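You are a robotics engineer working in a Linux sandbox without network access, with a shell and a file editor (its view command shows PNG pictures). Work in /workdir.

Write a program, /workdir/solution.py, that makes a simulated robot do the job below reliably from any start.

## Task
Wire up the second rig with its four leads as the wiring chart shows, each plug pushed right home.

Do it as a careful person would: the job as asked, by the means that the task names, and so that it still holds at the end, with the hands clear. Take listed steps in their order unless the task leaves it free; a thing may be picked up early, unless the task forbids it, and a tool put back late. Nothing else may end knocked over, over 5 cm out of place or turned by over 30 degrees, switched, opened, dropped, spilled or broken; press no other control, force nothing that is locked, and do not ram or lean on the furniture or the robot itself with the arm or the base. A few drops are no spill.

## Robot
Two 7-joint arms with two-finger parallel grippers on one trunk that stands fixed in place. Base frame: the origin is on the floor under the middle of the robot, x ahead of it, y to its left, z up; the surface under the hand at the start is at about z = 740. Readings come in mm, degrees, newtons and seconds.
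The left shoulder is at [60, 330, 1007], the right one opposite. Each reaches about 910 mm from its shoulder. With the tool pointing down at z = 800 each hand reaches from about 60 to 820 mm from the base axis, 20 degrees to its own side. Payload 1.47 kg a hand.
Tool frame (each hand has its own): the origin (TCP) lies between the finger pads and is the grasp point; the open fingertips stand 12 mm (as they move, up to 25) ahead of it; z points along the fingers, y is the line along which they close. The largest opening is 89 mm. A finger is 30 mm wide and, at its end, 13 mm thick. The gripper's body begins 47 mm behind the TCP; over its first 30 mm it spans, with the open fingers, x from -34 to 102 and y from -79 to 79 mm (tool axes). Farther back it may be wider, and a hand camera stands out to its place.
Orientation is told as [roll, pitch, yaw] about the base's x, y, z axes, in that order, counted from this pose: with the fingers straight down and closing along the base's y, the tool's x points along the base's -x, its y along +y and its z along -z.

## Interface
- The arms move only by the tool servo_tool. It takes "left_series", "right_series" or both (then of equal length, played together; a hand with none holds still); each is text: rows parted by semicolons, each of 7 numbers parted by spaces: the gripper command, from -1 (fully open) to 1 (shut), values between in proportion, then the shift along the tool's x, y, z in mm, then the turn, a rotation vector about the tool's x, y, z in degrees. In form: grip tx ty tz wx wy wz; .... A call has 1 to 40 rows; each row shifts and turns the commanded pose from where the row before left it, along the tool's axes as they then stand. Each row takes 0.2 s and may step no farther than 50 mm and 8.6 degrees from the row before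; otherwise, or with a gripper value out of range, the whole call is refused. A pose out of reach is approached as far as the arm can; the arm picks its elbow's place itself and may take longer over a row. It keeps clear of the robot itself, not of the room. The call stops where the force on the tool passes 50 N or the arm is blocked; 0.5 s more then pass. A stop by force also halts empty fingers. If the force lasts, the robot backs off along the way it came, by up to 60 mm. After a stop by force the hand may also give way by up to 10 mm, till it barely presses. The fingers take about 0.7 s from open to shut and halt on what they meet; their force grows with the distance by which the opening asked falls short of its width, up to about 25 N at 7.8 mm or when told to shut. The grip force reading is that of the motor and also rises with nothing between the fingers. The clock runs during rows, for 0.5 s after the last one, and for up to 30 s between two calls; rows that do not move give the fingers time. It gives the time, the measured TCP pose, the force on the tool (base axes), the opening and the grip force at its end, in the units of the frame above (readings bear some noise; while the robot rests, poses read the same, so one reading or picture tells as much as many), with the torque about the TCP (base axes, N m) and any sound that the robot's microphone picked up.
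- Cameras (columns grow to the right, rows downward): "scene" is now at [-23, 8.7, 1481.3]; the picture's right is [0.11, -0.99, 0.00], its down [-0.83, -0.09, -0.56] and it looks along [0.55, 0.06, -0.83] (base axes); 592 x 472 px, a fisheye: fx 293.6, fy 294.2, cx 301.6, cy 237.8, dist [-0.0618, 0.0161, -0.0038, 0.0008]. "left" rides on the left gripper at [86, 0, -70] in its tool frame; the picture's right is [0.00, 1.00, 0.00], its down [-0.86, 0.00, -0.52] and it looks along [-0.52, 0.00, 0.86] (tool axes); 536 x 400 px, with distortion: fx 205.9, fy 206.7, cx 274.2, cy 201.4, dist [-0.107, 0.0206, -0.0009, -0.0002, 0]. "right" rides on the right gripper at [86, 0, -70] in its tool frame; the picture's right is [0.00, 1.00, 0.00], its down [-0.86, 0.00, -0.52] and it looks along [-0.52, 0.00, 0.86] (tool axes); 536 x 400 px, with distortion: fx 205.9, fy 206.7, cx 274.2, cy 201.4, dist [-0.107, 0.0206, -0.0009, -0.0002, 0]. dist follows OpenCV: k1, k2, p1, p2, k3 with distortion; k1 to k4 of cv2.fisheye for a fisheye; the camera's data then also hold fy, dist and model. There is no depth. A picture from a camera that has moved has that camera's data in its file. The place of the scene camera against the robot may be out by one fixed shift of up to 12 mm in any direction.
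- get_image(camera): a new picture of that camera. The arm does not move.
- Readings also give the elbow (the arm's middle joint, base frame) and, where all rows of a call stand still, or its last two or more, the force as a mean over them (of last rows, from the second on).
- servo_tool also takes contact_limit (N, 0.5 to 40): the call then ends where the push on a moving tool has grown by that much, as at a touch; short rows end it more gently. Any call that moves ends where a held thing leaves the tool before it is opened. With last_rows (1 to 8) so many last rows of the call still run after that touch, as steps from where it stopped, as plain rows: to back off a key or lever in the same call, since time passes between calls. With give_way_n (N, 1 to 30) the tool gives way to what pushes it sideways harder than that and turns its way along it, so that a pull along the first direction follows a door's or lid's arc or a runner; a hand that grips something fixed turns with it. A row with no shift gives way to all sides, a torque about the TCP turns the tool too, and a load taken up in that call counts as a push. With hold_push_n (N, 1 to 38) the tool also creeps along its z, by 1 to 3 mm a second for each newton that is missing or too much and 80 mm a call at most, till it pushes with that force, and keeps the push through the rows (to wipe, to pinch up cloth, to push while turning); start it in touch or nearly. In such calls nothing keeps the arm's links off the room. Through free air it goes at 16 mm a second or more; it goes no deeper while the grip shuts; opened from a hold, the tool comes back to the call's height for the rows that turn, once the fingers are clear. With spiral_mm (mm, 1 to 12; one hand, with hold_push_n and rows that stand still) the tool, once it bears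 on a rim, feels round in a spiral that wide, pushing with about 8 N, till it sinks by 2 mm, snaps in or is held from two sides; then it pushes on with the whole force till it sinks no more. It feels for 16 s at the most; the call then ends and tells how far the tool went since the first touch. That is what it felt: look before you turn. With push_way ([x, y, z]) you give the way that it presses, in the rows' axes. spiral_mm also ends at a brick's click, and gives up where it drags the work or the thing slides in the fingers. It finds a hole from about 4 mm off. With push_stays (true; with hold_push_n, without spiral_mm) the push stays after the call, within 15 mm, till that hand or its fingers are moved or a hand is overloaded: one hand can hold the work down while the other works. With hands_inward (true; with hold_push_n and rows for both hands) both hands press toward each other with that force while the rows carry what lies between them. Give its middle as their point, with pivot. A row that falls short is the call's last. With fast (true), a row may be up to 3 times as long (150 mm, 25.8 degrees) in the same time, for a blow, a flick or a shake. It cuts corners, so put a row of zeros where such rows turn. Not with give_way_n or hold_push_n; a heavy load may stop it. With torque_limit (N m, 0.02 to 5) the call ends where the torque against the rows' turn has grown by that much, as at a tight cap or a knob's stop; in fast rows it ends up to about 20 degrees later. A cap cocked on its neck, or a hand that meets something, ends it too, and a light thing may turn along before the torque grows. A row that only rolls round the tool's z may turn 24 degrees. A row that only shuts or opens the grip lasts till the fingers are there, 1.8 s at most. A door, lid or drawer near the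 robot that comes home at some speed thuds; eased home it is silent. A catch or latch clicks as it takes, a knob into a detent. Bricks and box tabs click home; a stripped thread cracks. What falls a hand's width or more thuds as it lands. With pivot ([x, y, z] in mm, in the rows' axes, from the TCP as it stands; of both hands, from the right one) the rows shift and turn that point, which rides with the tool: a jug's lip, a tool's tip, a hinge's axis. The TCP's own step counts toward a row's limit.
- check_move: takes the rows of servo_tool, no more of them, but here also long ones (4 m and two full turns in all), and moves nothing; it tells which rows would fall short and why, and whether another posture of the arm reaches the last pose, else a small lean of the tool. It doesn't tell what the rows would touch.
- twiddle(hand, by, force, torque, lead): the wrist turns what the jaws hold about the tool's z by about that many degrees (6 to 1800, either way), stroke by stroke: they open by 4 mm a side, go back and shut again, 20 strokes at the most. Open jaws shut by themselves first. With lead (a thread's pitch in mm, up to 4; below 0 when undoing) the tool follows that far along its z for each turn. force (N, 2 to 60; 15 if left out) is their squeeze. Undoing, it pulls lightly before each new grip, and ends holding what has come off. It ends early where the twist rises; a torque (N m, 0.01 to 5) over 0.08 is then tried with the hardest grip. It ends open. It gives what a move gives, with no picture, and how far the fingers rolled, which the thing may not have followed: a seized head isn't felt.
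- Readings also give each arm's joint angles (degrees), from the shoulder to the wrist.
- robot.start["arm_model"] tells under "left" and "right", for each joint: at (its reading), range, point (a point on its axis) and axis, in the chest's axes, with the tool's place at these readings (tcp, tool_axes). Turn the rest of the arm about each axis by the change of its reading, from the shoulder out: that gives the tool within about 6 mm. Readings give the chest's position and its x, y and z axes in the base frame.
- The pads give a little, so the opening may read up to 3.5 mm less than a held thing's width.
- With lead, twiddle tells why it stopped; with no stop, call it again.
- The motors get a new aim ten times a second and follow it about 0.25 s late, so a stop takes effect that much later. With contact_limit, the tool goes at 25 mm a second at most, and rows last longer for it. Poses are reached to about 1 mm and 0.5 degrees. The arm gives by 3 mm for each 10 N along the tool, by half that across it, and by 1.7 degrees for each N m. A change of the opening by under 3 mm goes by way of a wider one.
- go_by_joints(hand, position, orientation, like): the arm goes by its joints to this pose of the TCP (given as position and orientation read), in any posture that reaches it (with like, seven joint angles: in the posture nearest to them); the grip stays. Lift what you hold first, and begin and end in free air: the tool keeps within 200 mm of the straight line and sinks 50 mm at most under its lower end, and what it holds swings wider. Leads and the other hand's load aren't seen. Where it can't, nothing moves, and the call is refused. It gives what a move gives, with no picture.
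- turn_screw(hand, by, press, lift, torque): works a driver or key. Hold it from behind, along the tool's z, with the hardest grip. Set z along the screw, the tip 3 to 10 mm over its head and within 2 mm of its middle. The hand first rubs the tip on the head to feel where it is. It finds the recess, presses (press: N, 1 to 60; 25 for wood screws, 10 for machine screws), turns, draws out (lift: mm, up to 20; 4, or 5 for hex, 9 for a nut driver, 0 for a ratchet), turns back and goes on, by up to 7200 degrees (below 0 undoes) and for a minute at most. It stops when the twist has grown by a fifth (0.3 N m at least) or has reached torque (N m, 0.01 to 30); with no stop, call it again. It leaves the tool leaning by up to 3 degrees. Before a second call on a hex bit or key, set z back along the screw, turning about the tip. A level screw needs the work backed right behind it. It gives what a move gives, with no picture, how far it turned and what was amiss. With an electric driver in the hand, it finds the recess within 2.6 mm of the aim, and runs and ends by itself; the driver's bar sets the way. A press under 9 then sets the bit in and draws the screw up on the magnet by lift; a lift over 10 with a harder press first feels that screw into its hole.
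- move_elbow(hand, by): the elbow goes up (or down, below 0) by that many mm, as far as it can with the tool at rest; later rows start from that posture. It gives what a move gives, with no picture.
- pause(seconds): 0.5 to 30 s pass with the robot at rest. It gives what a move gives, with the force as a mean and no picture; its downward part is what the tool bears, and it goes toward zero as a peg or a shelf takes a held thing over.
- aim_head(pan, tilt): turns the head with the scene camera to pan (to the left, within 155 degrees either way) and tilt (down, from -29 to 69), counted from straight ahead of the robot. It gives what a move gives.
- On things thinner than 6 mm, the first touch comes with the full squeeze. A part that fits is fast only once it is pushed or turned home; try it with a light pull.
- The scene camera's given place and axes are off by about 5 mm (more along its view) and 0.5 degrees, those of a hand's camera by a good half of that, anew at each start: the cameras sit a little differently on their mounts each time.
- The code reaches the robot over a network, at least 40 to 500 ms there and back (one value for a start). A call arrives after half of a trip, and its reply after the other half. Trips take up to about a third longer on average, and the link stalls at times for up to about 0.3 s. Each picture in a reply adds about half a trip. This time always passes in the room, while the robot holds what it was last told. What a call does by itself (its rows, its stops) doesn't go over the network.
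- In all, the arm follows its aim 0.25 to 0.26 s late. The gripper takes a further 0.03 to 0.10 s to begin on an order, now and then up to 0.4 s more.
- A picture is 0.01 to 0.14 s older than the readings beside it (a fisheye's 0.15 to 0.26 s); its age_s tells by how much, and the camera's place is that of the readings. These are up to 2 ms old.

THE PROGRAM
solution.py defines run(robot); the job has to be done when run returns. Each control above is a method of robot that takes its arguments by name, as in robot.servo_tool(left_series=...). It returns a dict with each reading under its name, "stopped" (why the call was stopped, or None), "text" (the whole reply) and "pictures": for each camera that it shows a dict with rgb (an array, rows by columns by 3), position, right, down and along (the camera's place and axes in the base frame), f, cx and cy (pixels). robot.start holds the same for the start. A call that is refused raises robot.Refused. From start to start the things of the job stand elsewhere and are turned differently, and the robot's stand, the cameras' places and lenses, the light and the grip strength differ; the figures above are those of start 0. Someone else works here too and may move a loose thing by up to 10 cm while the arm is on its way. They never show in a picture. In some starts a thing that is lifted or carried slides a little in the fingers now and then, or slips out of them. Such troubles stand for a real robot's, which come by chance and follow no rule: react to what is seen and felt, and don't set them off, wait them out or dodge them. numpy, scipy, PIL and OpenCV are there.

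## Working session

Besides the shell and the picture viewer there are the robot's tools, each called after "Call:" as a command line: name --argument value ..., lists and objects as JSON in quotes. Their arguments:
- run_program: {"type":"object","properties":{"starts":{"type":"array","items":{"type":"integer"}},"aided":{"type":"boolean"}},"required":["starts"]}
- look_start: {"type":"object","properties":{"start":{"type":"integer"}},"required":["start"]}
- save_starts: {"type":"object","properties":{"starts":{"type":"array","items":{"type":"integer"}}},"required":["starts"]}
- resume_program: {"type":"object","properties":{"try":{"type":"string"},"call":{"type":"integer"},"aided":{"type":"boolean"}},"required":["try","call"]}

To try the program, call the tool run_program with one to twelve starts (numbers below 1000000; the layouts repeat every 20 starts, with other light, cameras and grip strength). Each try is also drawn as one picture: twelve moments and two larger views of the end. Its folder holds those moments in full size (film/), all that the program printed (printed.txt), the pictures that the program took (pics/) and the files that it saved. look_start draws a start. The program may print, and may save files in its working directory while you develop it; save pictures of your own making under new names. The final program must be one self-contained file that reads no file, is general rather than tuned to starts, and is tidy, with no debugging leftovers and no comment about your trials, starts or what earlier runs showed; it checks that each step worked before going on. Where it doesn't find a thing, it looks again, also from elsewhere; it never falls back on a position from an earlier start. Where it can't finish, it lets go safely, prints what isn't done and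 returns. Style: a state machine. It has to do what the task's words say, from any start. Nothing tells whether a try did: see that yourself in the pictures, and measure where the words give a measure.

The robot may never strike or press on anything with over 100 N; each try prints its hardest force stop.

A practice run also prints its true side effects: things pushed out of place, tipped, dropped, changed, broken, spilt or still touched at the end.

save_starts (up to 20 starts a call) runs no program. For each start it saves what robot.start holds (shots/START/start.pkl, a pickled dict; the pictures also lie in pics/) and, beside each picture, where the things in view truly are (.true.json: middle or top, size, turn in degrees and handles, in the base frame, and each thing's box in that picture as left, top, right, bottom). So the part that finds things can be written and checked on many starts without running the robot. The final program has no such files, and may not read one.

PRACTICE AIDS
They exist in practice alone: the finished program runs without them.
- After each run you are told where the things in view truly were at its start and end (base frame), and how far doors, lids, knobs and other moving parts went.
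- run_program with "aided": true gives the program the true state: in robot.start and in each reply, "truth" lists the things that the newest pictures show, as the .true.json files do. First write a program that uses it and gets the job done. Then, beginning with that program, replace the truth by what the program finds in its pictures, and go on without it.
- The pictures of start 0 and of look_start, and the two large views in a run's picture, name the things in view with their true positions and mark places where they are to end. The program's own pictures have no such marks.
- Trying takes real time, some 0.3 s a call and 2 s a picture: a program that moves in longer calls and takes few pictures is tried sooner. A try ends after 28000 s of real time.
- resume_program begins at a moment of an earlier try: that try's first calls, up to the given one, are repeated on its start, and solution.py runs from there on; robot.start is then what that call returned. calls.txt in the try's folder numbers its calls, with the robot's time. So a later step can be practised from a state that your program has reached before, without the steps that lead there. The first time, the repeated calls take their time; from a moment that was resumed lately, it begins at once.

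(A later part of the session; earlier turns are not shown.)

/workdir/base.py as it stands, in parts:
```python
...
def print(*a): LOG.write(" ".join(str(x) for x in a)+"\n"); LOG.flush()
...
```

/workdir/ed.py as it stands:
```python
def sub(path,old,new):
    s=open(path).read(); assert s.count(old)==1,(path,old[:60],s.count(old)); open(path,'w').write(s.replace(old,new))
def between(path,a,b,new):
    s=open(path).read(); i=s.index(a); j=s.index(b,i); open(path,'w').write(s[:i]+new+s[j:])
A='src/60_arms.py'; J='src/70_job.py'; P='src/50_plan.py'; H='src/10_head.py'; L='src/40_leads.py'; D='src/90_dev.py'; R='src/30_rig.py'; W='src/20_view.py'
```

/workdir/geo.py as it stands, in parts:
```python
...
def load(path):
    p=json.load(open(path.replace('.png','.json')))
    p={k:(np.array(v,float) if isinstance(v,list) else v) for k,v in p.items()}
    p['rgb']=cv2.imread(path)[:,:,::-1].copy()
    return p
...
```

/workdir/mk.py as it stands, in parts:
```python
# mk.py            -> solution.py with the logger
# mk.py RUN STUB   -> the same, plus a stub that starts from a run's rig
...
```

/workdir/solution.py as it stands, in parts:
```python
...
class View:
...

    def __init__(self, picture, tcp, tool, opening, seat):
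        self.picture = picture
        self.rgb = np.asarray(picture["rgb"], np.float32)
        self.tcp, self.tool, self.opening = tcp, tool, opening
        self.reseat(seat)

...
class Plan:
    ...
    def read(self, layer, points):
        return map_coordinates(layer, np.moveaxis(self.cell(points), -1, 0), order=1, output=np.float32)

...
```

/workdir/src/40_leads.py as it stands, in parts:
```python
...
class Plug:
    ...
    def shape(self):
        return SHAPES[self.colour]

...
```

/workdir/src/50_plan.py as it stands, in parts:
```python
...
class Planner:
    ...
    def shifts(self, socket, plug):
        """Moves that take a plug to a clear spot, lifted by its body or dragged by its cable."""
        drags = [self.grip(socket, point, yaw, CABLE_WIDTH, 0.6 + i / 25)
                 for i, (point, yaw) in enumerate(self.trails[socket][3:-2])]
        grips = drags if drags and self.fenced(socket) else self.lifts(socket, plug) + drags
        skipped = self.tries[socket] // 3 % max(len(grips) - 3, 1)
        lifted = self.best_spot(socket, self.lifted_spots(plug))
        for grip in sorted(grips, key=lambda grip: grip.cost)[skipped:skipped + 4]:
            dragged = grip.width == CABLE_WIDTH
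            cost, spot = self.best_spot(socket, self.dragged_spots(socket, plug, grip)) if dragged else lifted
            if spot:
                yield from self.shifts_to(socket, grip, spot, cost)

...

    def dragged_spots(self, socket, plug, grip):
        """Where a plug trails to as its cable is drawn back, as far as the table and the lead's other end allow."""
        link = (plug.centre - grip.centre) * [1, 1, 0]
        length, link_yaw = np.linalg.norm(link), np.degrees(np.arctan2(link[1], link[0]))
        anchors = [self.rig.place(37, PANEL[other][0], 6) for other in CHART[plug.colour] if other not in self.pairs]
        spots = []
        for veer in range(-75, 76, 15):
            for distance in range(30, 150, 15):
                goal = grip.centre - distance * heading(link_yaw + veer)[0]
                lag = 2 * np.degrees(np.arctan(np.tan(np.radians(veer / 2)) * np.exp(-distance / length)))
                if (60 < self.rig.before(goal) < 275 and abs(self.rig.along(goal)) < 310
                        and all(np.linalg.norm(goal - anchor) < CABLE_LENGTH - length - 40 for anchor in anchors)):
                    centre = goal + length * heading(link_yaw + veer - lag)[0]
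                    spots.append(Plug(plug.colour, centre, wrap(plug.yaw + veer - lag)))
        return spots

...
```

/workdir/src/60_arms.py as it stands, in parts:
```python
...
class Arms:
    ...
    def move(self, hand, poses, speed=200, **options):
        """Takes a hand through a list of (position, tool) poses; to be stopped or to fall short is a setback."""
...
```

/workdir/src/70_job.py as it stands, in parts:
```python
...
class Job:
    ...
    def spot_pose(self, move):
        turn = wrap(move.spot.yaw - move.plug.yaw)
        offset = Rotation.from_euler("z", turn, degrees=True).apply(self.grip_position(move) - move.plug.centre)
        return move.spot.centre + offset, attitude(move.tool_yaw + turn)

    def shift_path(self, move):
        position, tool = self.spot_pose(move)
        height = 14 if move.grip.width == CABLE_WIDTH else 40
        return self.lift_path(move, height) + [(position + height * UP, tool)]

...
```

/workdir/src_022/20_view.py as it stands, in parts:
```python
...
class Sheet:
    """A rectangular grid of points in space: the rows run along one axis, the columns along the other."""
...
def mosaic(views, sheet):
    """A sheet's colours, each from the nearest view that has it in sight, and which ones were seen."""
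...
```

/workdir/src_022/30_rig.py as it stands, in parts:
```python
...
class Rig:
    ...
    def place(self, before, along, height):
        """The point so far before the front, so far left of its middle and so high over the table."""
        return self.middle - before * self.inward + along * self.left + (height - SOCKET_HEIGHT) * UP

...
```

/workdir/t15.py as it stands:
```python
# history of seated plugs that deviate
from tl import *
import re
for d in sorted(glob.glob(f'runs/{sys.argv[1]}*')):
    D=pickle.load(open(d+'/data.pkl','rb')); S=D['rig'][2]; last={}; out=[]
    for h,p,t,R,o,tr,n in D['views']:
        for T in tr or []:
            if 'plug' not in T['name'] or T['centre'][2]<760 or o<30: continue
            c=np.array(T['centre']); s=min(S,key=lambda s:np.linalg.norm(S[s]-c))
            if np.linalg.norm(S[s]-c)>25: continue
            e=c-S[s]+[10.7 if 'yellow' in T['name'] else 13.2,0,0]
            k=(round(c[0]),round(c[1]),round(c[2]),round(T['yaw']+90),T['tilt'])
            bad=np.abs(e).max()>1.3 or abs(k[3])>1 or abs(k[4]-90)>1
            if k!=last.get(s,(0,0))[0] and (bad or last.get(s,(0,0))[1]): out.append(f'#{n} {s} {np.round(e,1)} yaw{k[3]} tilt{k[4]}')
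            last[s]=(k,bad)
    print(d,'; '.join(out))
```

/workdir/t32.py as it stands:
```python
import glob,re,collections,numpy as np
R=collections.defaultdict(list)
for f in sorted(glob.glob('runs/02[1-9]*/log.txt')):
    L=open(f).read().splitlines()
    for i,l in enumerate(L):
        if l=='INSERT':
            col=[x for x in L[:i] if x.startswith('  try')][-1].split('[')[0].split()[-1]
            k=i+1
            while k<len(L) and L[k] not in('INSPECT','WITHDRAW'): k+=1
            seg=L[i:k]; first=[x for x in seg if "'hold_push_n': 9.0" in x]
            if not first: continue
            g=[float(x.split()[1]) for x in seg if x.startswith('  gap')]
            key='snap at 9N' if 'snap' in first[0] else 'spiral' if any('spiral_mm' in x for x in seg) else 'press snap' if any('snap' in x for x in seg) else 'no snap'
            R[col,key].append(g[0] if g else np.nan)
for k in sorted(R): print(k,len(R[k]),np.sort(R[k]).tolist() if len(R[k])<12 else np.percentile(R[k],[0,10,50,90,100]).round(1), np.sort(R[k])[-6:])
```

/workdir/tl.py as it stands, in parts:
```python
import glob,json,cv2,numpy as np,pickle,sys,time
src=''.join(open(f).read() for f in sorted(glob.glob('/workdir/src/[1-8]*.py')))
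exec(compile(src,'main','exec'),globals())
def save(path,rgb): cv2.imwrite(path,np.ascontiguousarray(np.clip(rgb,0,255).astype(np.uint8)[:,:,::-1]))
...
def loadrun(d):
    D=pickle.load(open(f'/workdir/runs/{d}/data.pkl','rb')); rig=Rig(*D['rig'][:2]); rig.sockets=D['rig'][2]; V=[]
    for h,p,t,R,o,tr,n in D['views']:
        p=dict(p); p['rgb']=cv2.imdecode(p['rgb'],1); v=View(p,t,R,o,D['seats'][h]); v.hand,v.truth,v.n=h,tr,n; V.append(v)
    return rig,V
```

View /workdir/v/a.png

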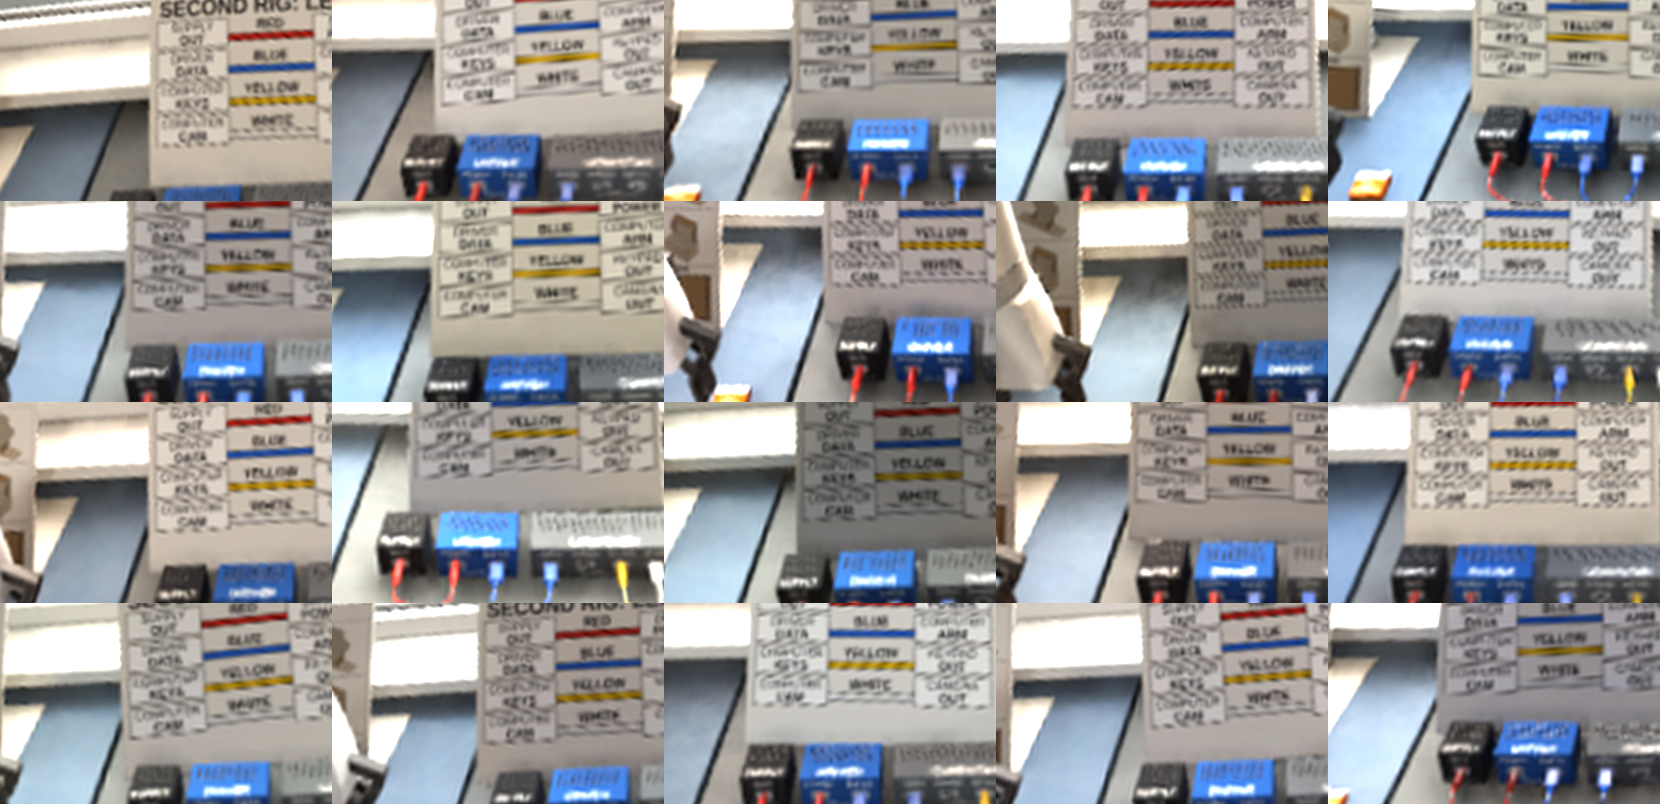

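```bash
cd /workdir && python3 - <<'E'
from tl import *
import glob
ims=[]
for n in range(100,120):
    d=glob.glob(f'runs/02[35]_start{n}')[0]
    p=json.load(open(glob.glob(d+'/pics/000_scene.json')[0]))
    rig,V=loadrun(d[5:])
    ts=[t for v in V for t in v.truth or [] if t['name']=='wiring chart']
    c=ts[0]['centre'] if ts else rig.place(-185,100,124)
    im=cv2.imread(sorted(glob.glob(d+'/film/*'))[-1])[:,:,::-1]
    k=im.shape[1]/cv2.imread(d+'/pics/000_scene.png').shape[1]
    sh=Sheet(c,[-0.45,0,-0.89],(-150,110),[0,-1,0],(-225,225),1.35)
    loc=(sh.points-p['position'])@np.array([p['right'],p['down'],p['along']]).T
    K=np.array([[p['f'],0,p['cx']],[0,p['fy'],p['cy']],[0,0,1]])
    px=cv2.fisheye.projectPoints(loc.reshape(-1,1,3),np.zeros(3),np.zeros(3),K,np.array(p['dist']))[0].reshape(loc.shape[:2]+(2,)).astype(np.float32)*k
    o=cv2.remap(np.ascontiguousarray(im),px[...,0],px[...,1],cv2.INTER_LANCZOS4).astype(float)
    sh=Sheet(rig.middle,[0,0,-1],(-20,10),-rig.left,(-215,118),1)
    f,_=mosaic([v for v in V[:14] if v.tcp[2]<1000],sh); f=f[:,:o.shape[1]]
    sh=Sheet(rig.middle,[0,0,-1],(-20,10),-rig.left,(-82,118),.6)
    g,_=mosaic([v for v in V[:14] if v.tcp[2]<1000],sh); g=g[:,:o.shape[1]]
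    ims.append(np.vstack([o*200/np.percentile(o,80),g*220/np.percentile(g,98)]))
print(k)
save('v/a.png',np.vstack([np.hstack(ims[i:i+5]) for i in range(0,len(ims),5)]))
E
```

```text
1.0810810810810811
```

View /workdir/v/a.png

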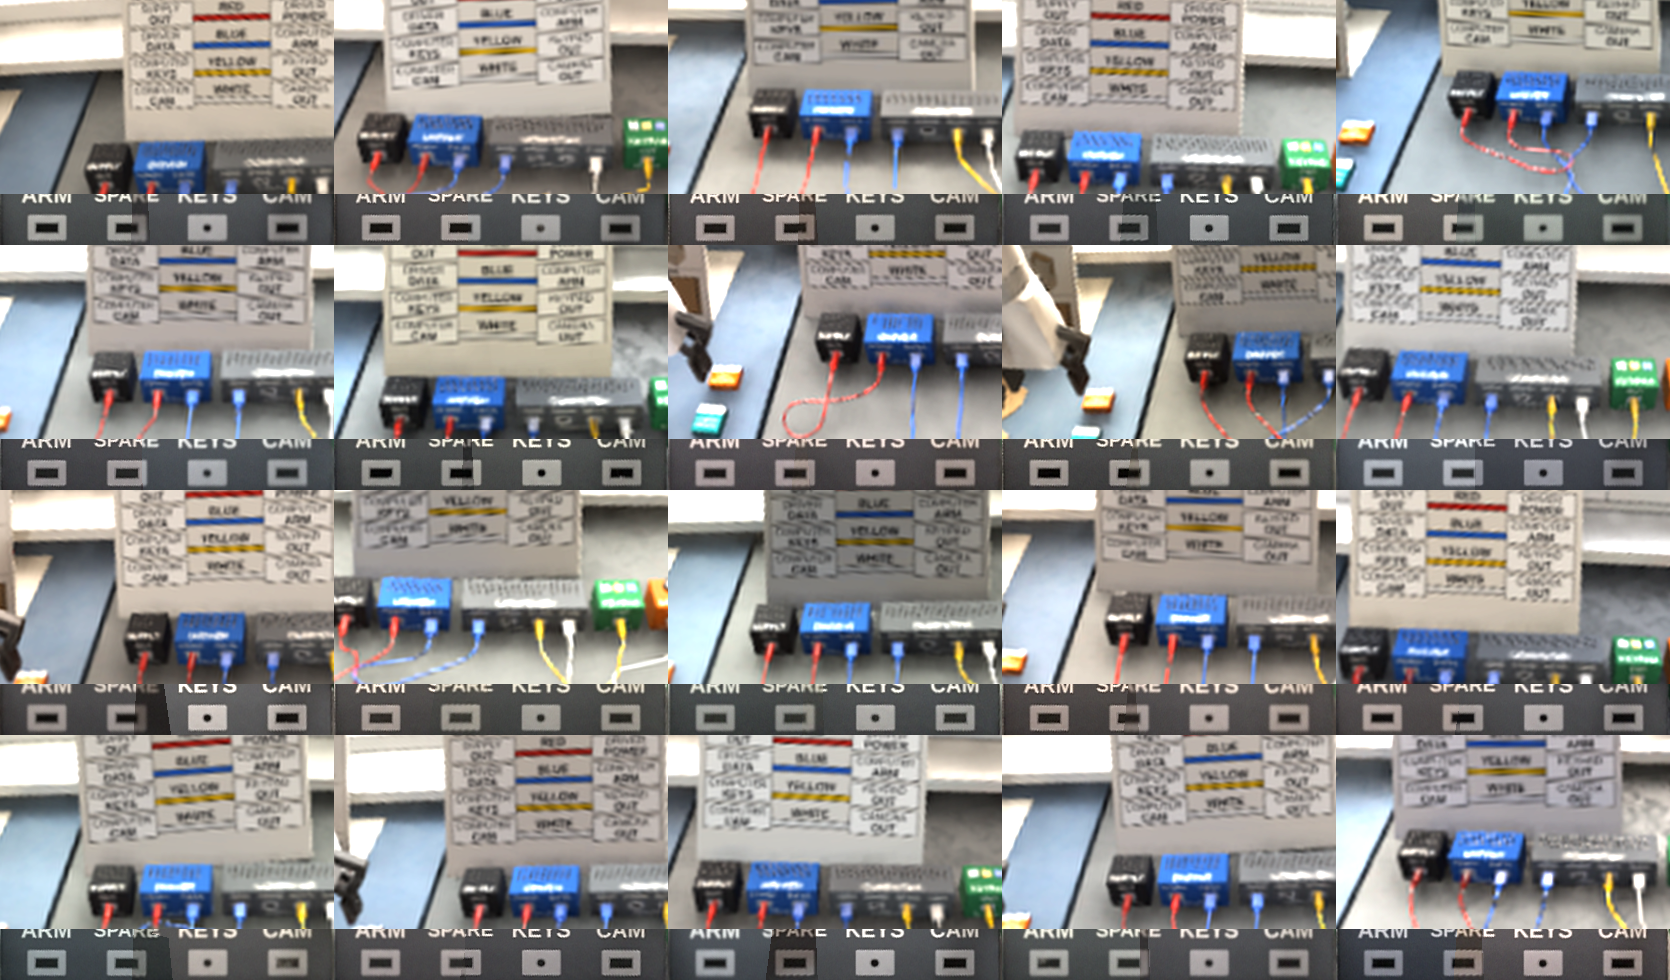

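```bash
cd /workdir && cat > final.py <<'E'
import glob,re,ast,collections
src='\n\n\n'.join(open(f).read().strip('\n') for f in sorted(glob.glob('src/[1-8]*.py')))+'\n'
src=re.sub(r'# -{20,} (.*)\n',lambda m:'# '+'-'*(117-len(m.group(1)))+' '+m.group(1)+'\n',src)
open('solution.py','w').write(src)
tree=ast.parse(src); L=src.splitlines()
print(len(L),'lines')
for i,l in enumerate(L,1):
    if len(l)>120 or l!=l.rstrip(): print('long/trailing',i,len(l))
    if i>3 and not any(L[i-4:i-1]): print('blank',i)
used=collections.Counter()
for n in ast.walk(tree):
    if isinstance(n,ast.Name) and isinstance(n.ctx,ast.Load): used[n.id]+=1
    if isinstance(n,ast.Attribute) and isinstance(n.ctx,ast.Load): used[n.attr]+=1
for n in ast.walk(tree):
    names=[]
    if isinstance(n,(ast.FunctionDef,ast.ClassDef)): names=[n.name]
    elif isinstance(n,(ast.Import,ast.ImportFrom)): names=[a.asname or a.name for a in n.names]
    elif isinstance(n,ast.Name) and isinstance(n.ctx,ast.Store): names=[n.id]
    elif isinstance(n,ast.Attribute) and isinstance(n.ctx,ast.Store): names=[n.attr]
    for k in names:
        if not used[k] and k not in('_','__init__'): print('unused',k,n.lineno)
for f in ast.walk(tree):
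    if isinstance(f,ast.FunctionDef):
        loads={n.id for n in ast.walk(f) if isinstance(n,ast.Name) and isinstance(n.ctx,ast.Load)}
        stores={n.id for n in ast.walk(f) if isinstance(n,ast.Name) and isinstance(n.ctx,ast.Store)}|{a.arg for a in f.args.args}
        for k in stores-loads-{'_','self'}: print('unused local',k,f.name)
E
python3 final.py; grep -n "#" solution.py | grep -v "^.*----" | cut -c1-150; sed -n '/^class Job/,/# Looking/p' solution.py | sed -n '95,200p'
```

```text
1413 lines
unused local socket dragged_spots
unused local tool shift
38:# The wiring chart, and the plugs on each lead.
48:# The build of the rig, counted to the left along its front from the middle of the row of boxes.
350:        # A hue counts only if it shows both as taken and balanced: a clipped white has no tint.
352:        # Edges are sharper in brightness than in hue, so a patch must also differ from the table in that.
406:        # A plug that points away from the rig is rare, and needs a better match to be believed.
432:    # Seen aslant, a round body looks a little longer than it is.
522:        # The shaded underside hardly shows, so the outline lies a little high.
591:        # Cables that hang from the sockets, and other plugs, are worse than cables that lie flat.
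848:        # A lead that is loose at both ends is kept farther from the table's edge.
953:        # Where the hand comes to rest tells, with some scatter, where it is really aimed.
1004:# Where the left hand looks from; the right hand mirrors it.
1005:# For the rig: x, y, z and pitch.
1007:# For the sockets: the place along the front that is looked at, yaw, pitch, roll and distance.
1010:# For the table: before the front, along it and over the table.
1012:# For the plugs in their sockets: along the front.
1030:        # By socket: how often its plug was picked up, was lost since it was last shifted, and was pressed again.
1044:    # Finding the rig
1084:    # Deciding
1108:        # A plug that has been pressed again needs a plainer fault to be pressed once more.
1142:    # Handling a plug
1214:        # The hand never leans toward the boxes, neither as it grips nor when the plug is level.
1265:    # Looking
1306:    # Feeling
1321:    # Moving

    def choose(self):
        """Picks the next move; its plug is looked at closely before it is gripped."""
        for move in Planner(self.rig, self.plans, self.loose_plugs(), self.tries, self.misses).moves():
            self.rest_other(move.hand)
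            if self.arms.reaches(move.hand, self.route(move)):
                self.move = move
                return self.grip if nearest(self.plans, move.plug).distance(move.plug) < 205 else self.peer
        if self.vantages == len(TABLE_POSES):
            self.rounds, self.doubt = self.rounds + 10, True
            return self.inspect
        self.look_at_table()
        return self.choose

    def peer(self):
        """Looks at the chosen plug from close by."""
        move = self.move
        self.travel(move.hand, self.close_up_position(move), move.tool_yaw)
        self.plans.append(Plan(self.arms.look(move.hand), self.rig, reach=200))
        seen = self.plans[-1].fit(move.plug, [0])
        if len(self.plans) > 24 or (seen.score < LEAST_MATCH and move.plug.score > 0.7):
            raise Setback(f"the {move.plug.colour} plug is not where it was seen")
        return self.choose

    # Handling a plug

    def grip(self):
        """Lowers the fingers about the plug or its cable, and shuts them."""
        arms, move = self.arms, self.move
        hand, grip, tool = move.hand, move.grip, attitude(move.tool_yaw)
        position = self.grip_position(move)
        self.tries[move.socket] += 1
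        arms.set_opening(hand, grip.opening)
        self.travel(hand, position + 44 * UP, move.tool_yaw)
        for height in (38, 33):
            arms.go(hand, position + height * UP, tool, 60)
        if arms.feel(hand, -30 * UP, 4):
            raise Setback("the fingers came down on something")
        for height in (1.5, 0):
            arms.go(hand, position + height * UP, tool, 60)
        arms.work_fingers(hand, 0)
        self.pickup = arms.pose(hand)
        if move.spot:
            if grip.width > CABLE_WIDTH and arms.opening(hand) < 1:
                raise Setback(f"the fingers missed the {move.plug.colour} plug")
            return self.shift
        position, tool = self.pickup
        axis = move.plug.centre * [1, 1, 0] + (self.rig.table + move.plug.shape.height / 2) * UP
        self.in_hand = (axis - position) @ tool * [1, 0, 1]
        return self.carry

    def shift(self):
        """Moves the plug to its clear spot, low over the table, and lets go."""
        arms, move = self.arms, self.move
        position, tool = self.spot_pose(move)
        arms.move(move.hand, self.shift_path(move), 80, contact_limit=MOST_TENSION)
        arms.feel(move.hand, position + 1.5 * UP - arms.aim[move.hand][0], 3)
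        self.let_go(move.hand)
        self.misses[move.socket] = 0
        return self.inspect

    def carry(self):
        """Brings the plug before its socket, over the other leads, and checks that it is still held."""
        self.check_width()
        self.arms.move(self.move.hand, self.carry_path(self.move), 100, contact_limit=MOST_TENSION)
        self.check_width()
        return self.insert

    def insert(self):
        """Leads the tip into the socket, feeling for the hole if it meets the rim."""
        arms, rig, hand, shape = self.arms, self.rig, self.move.hand, self.move.plug.shape
        arms.forget("snap")
        arms.creep(hand, self.home() - (shape.tip + 3) * rig.inward, attitude(rig.yaw), 14 * rig.inward)
        for force, options in ((PUSH / 2, {}), (PUSH - 4, {"spiral_mm": 7})):
            arms.push(hand, rig.inward, force, **options)
            if arms.heard("snap") or self.gap() < ENTERED_GAP:
                return self.press
        raise Setback(f"the plug did not enter {self.move.socket}")

    def press(self):
        """Pushes the plug home, where it should snap in."""
        arms, hand, socket = self.arms, self.move.hand, self.move.socket
        arms.push(hand, self.rig.inward, PUSH + 2 * min(self.presses[socket], 3))
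        self.seated.add(socket)
        self.askew.pop(socket, None)
        self.doubt |= not arms.heard("snap")
        self.let_go(hand)
        return self.regrip if self.askew else self.inspect

    def regrip(self):
        """Takes hold of a plug that is in its socket but not right home, and sets it square."""
        arms, rig = self.arms, self.rig
        socket, seating = min(self.askew.items(), key=lambda item: self.presses[item[0]])
        self.presses[socket] += 1
        self.doubt = True
        shape, hand = SHAPES[COLOURS[socket]], nearer_hand(rig.sockets[socket])
        # The hand never leans toward the boxes, neither as it grips nor when the plug is level.
        lean, level = attitude(rig.yaw, min(seating.pitch, 0)), attitude(rig.yaw, -max(seating.pitch, 0))
        hold = [-GRIP_BEHIND_FRONT - 1, 0, fingertip(shape.width) - 6]
        over, lined_up, square = (replace(seating, **change).place(rig, socket, hold)
                                  for change in ({}, {"yaw": 0}, {"yaw": 0, "pitch": 0}))
        grip = Grip(over, rig.yaw, shape.width + abs(seating.yaw) / 2, 0)
        self.move = Move(hand, Plug(COLOURS[socket], over, rig.yaw), socket, grip, rig.yaw, 0)
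        arms.set_opening(hand, grip.opening)
        self.travel(hand, over + 45 * UP - 10 * rig.inward, rig.yaw)
        for height in (26, 20):
```

```bash
cd /workdir && python3 - <<'E'
from ed import *
sub(P,'self.dragged_spots(socket, plug, grip)','self.dragged_spots(plug, grip)')
sub(P,'def dragged_spots(self, socket, plug, grip):','def dragged_spots(self, plug, grip):')
sub(J,'''        position, tool = self.spot_pose(move)
        arms.move(move.hand, self.shift_path(move), 80''','''        position, _ = self.spot_pose(move)
        arms.move(move.hand, self.shift_path(move), 80''')
E
sed -i "s/runs\/02\[1-9\]/runs\/02[5-9]/" t32.py; python3 t32.py; python3 t15.py 025 2>&1 | tail -20; grep -c REGRIP runs/025*/log.txt | tr '\n' ' '; grep -h "fault" runs/025*/log.txt | awk '{for(i=1;i<=NF;i++) if($i ~ /^fault/) {f=substr($i,6); if (f>0.7) print}}'
```

```text
('blue', 'press snap') 24 [2.7 3.1 3.6 4.7 4.9] [4.  4.1 4.6 4.7 4.8 4.9]
('red', 'press snap') 24 [2.  2.7 3.2 3.9 5.4] [3.6 3.9 3.9 3.9 4.  5.4]
('white', 'press snap') 19 [3.8 3.9 4.4 5.3 5.5] [4.9 5.  5.  5.3 5.4 5.5]
('white', 'spiral') 5 [5.6, 5.9, 6.0, 6.3, 6.8] [5.6 5.9 6.  6.3 6.8]
('yellow', 'press snap') 21 [2.7 3.1 3.7 4.2 4.8] [4.  4.  4.  4.2 4.5 4.8]
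('yellow', 'spiral') 3 [7.9, 10.5, 10.6] [ 7.9 10.5 10.6]
runs/025_start112 
runs/025_start113 
runs/025_start114 #284 supply OUT [-1.6 -1.8 -0.9] yaw5 tilt90; #339 supply OUT [-1.6 -1.8 -0.9] yaw3 tilt90; #406 supply OUT [ 0.4 -0.8 -0.9] yaw0 tilt90
runs/025_start115 #315 driver DATA [-0.8 -0.1 -0.4] yaw180 tilt90
runs/025_start116 #137 driver DATA [-0.1 -0.6  0.6] yaw0 tilt88; #164 supply OUT [ 1.6 -0.3 -0.5] yaw0 tilt91; #164 driver DATA [-0.1 -0.6 -0.4] yaw0 tilt88; #191 supply OUT [ 1.6 -0.3 -0.5] yaw0 tilt90; #191 driver DATA [-0.1 -0.6 -0.4] yaw0 tilt89; #269 computer CAM [-1.4 -0.3 -1.2] yaw0 tilt92; #290 computer CAM [-1.4 -0.3 -0.2] yaw0 tilt91; #290 camera OUT [-3.9  5.6 -1.1] yaw-18 tilt92; #323 camera OUT [-0.9 -0.4 -0.1] yaw0 tilt90; #410 keypad OUT [-1.3 -0.3 -0.1] yaw0 tilt90
runs/025_start117 #63 camera OUT [-0.1 -0.7  1. ] yaw0 tilt88; #90 camera OUT [-0.1 -0.7 -0. ] yaw0 tilt89; #271 camera OUT [-3.1  5.3 -0. ] yaw-20 tilt90; #304 camera OUT [-0.1 -0.7 -0. ] yaw0 tilt89; #345 camera OUT [-1.1  0.3 -1. ] yaw0 tilt92; #366 camera OUT [-1.1  0.3 -0. ] yaw-2 tilt90; #414 camera OUT [-1.1  0.3 -0. ] yaw-1 tilt90
runs/025_start118 
runs/025_start119 
runs/025_start121 #295 supply OUT [ 1.4 -0.4 -0.1] yaw0 tilt90; #323 computer CAM [-1.6  1.5  1.2] yaw-7 tilt87; #344 computer CAM [-1.6  1.5  1.2] yaw-6 tilt87; #371 computer CAM [-1.6  1.5  1.2] yaw-6 tilt88; #400 computer CAM [0.4 0.5 0.2] yaw0 tilt90
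runs/025_start126 #172 computer CAM [-1.1 -0.4  0.8] yaw0 tilt88; #199 computer CAM [-1.1 -0.4 -0.2] yaw0 tilt89
runs/025_start130 
runs/025_start131 #179 computer KEYS [-0.1  0.2 -0.3] yaw180 tilt90; #248 computer ARM [-1.5 -2.7 -0.4] yaw9 tilt90; #275 computer ARM [-1.5 -1.7 -0.4] yaw8 tilt90; #302 computer ARM [-1.5 -1.7 -0.4] yaw7 tilt90; #337 computer ARM [-0.5  0.3 -0.4] yaw0 tilt89; #403 keypad OUT [-0.   0.2 -0.4] yaw180 tilt90
runs/025_start112/log.txt:0 runs/025_start113/log.txt:0 runs/025_start114/log.txt:2 runs/025_start115/log.txt:0 runs/025_start116/log.txt:1 runs/025_start117/log.txt:1 runs/025_start118/log.txt:0 runs/025_start119/log.txt:0 runs/025_start121/log.txt:1 runs/025_start126/log.txt:0 runs/025_start130/log.txt:1 runs/025_start131/log.txt:1   seat supply OUT gap1.5 yaw2.8 pitch-0.4 fault1.2 [607 289 766] yaw3 pitch0
  seat camera OUT gap1.5 yaw-1.1 pitch0.9 fault1.2 [609 -238 766] yaw0 pitch0
  seat camera OUT gap1.5 yaw-0.9 pitch0.7 fault1.3 [609 -238 766] yaw0 pitch0
  seat camera OUT gap4.0 yaw-18.2 pitch-2.8 fault5.0 [606 -282 765] yaw-18 pitch-2
  seat computer CAM gap1.3 yaw-1.3 pitch-0.6 fault0.9 [559 -113 766] yaw0 pitch0
  seat camera OUT gap4.4 yaw-19.8 pitch-2.0 fault5.6 [556 -282 766] yaw-20 pitch0
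  seat computer CAM gap1.3 yaw-1.3 pitch-0.7 fault0.9 [559 -113 766] yaw0 pitch0
  seat camera OUT gap1.3 yaw-0.3 pitch-0.5 fault0.9 [559 -288 766] yaw0 pitch1
  seat camera OUT gap1.3 yaw-1.8 pitch-0.9 fault0.9 [558 -287 766] yaw-1 pitch0
  seat supply OUT gap1.2 yaw-0.7 pitch0.4 fault0.8 [609 340 766] yaw0 pitch0
  seat computer CAM gap2.3 yaw-6.2 pitch1.9 fault2.4 [557 -11 767] yaw-6 pitch2
  seat camera OUT gap1.4 yaw-0.1 pitch0.5 fault1.0 [559 -288 766] yaw0 pitch0
  seat driver POWER gap1.2 yaw-0.2 pitch0.2 fault0.8 [559 161 766] yaw0 pitch0
  seat camera OUT gap1.5 yaw0.3 pitch0.0 fault1.2 [559 -288 766] yaw0 pitch-1
  seat computer ARM gap1.7 yaw6.8 pitch-0.1 fault1.7 [557 29 766] yaw7 pitch0
```

```bash
cd /workdir && python3 final.py && python3 -c "import solution" && cp solution.py final_v1.py && grep -ciE "truth|log\b|pickle|open\(" solution.py
```

```text
1413 lines
0
```

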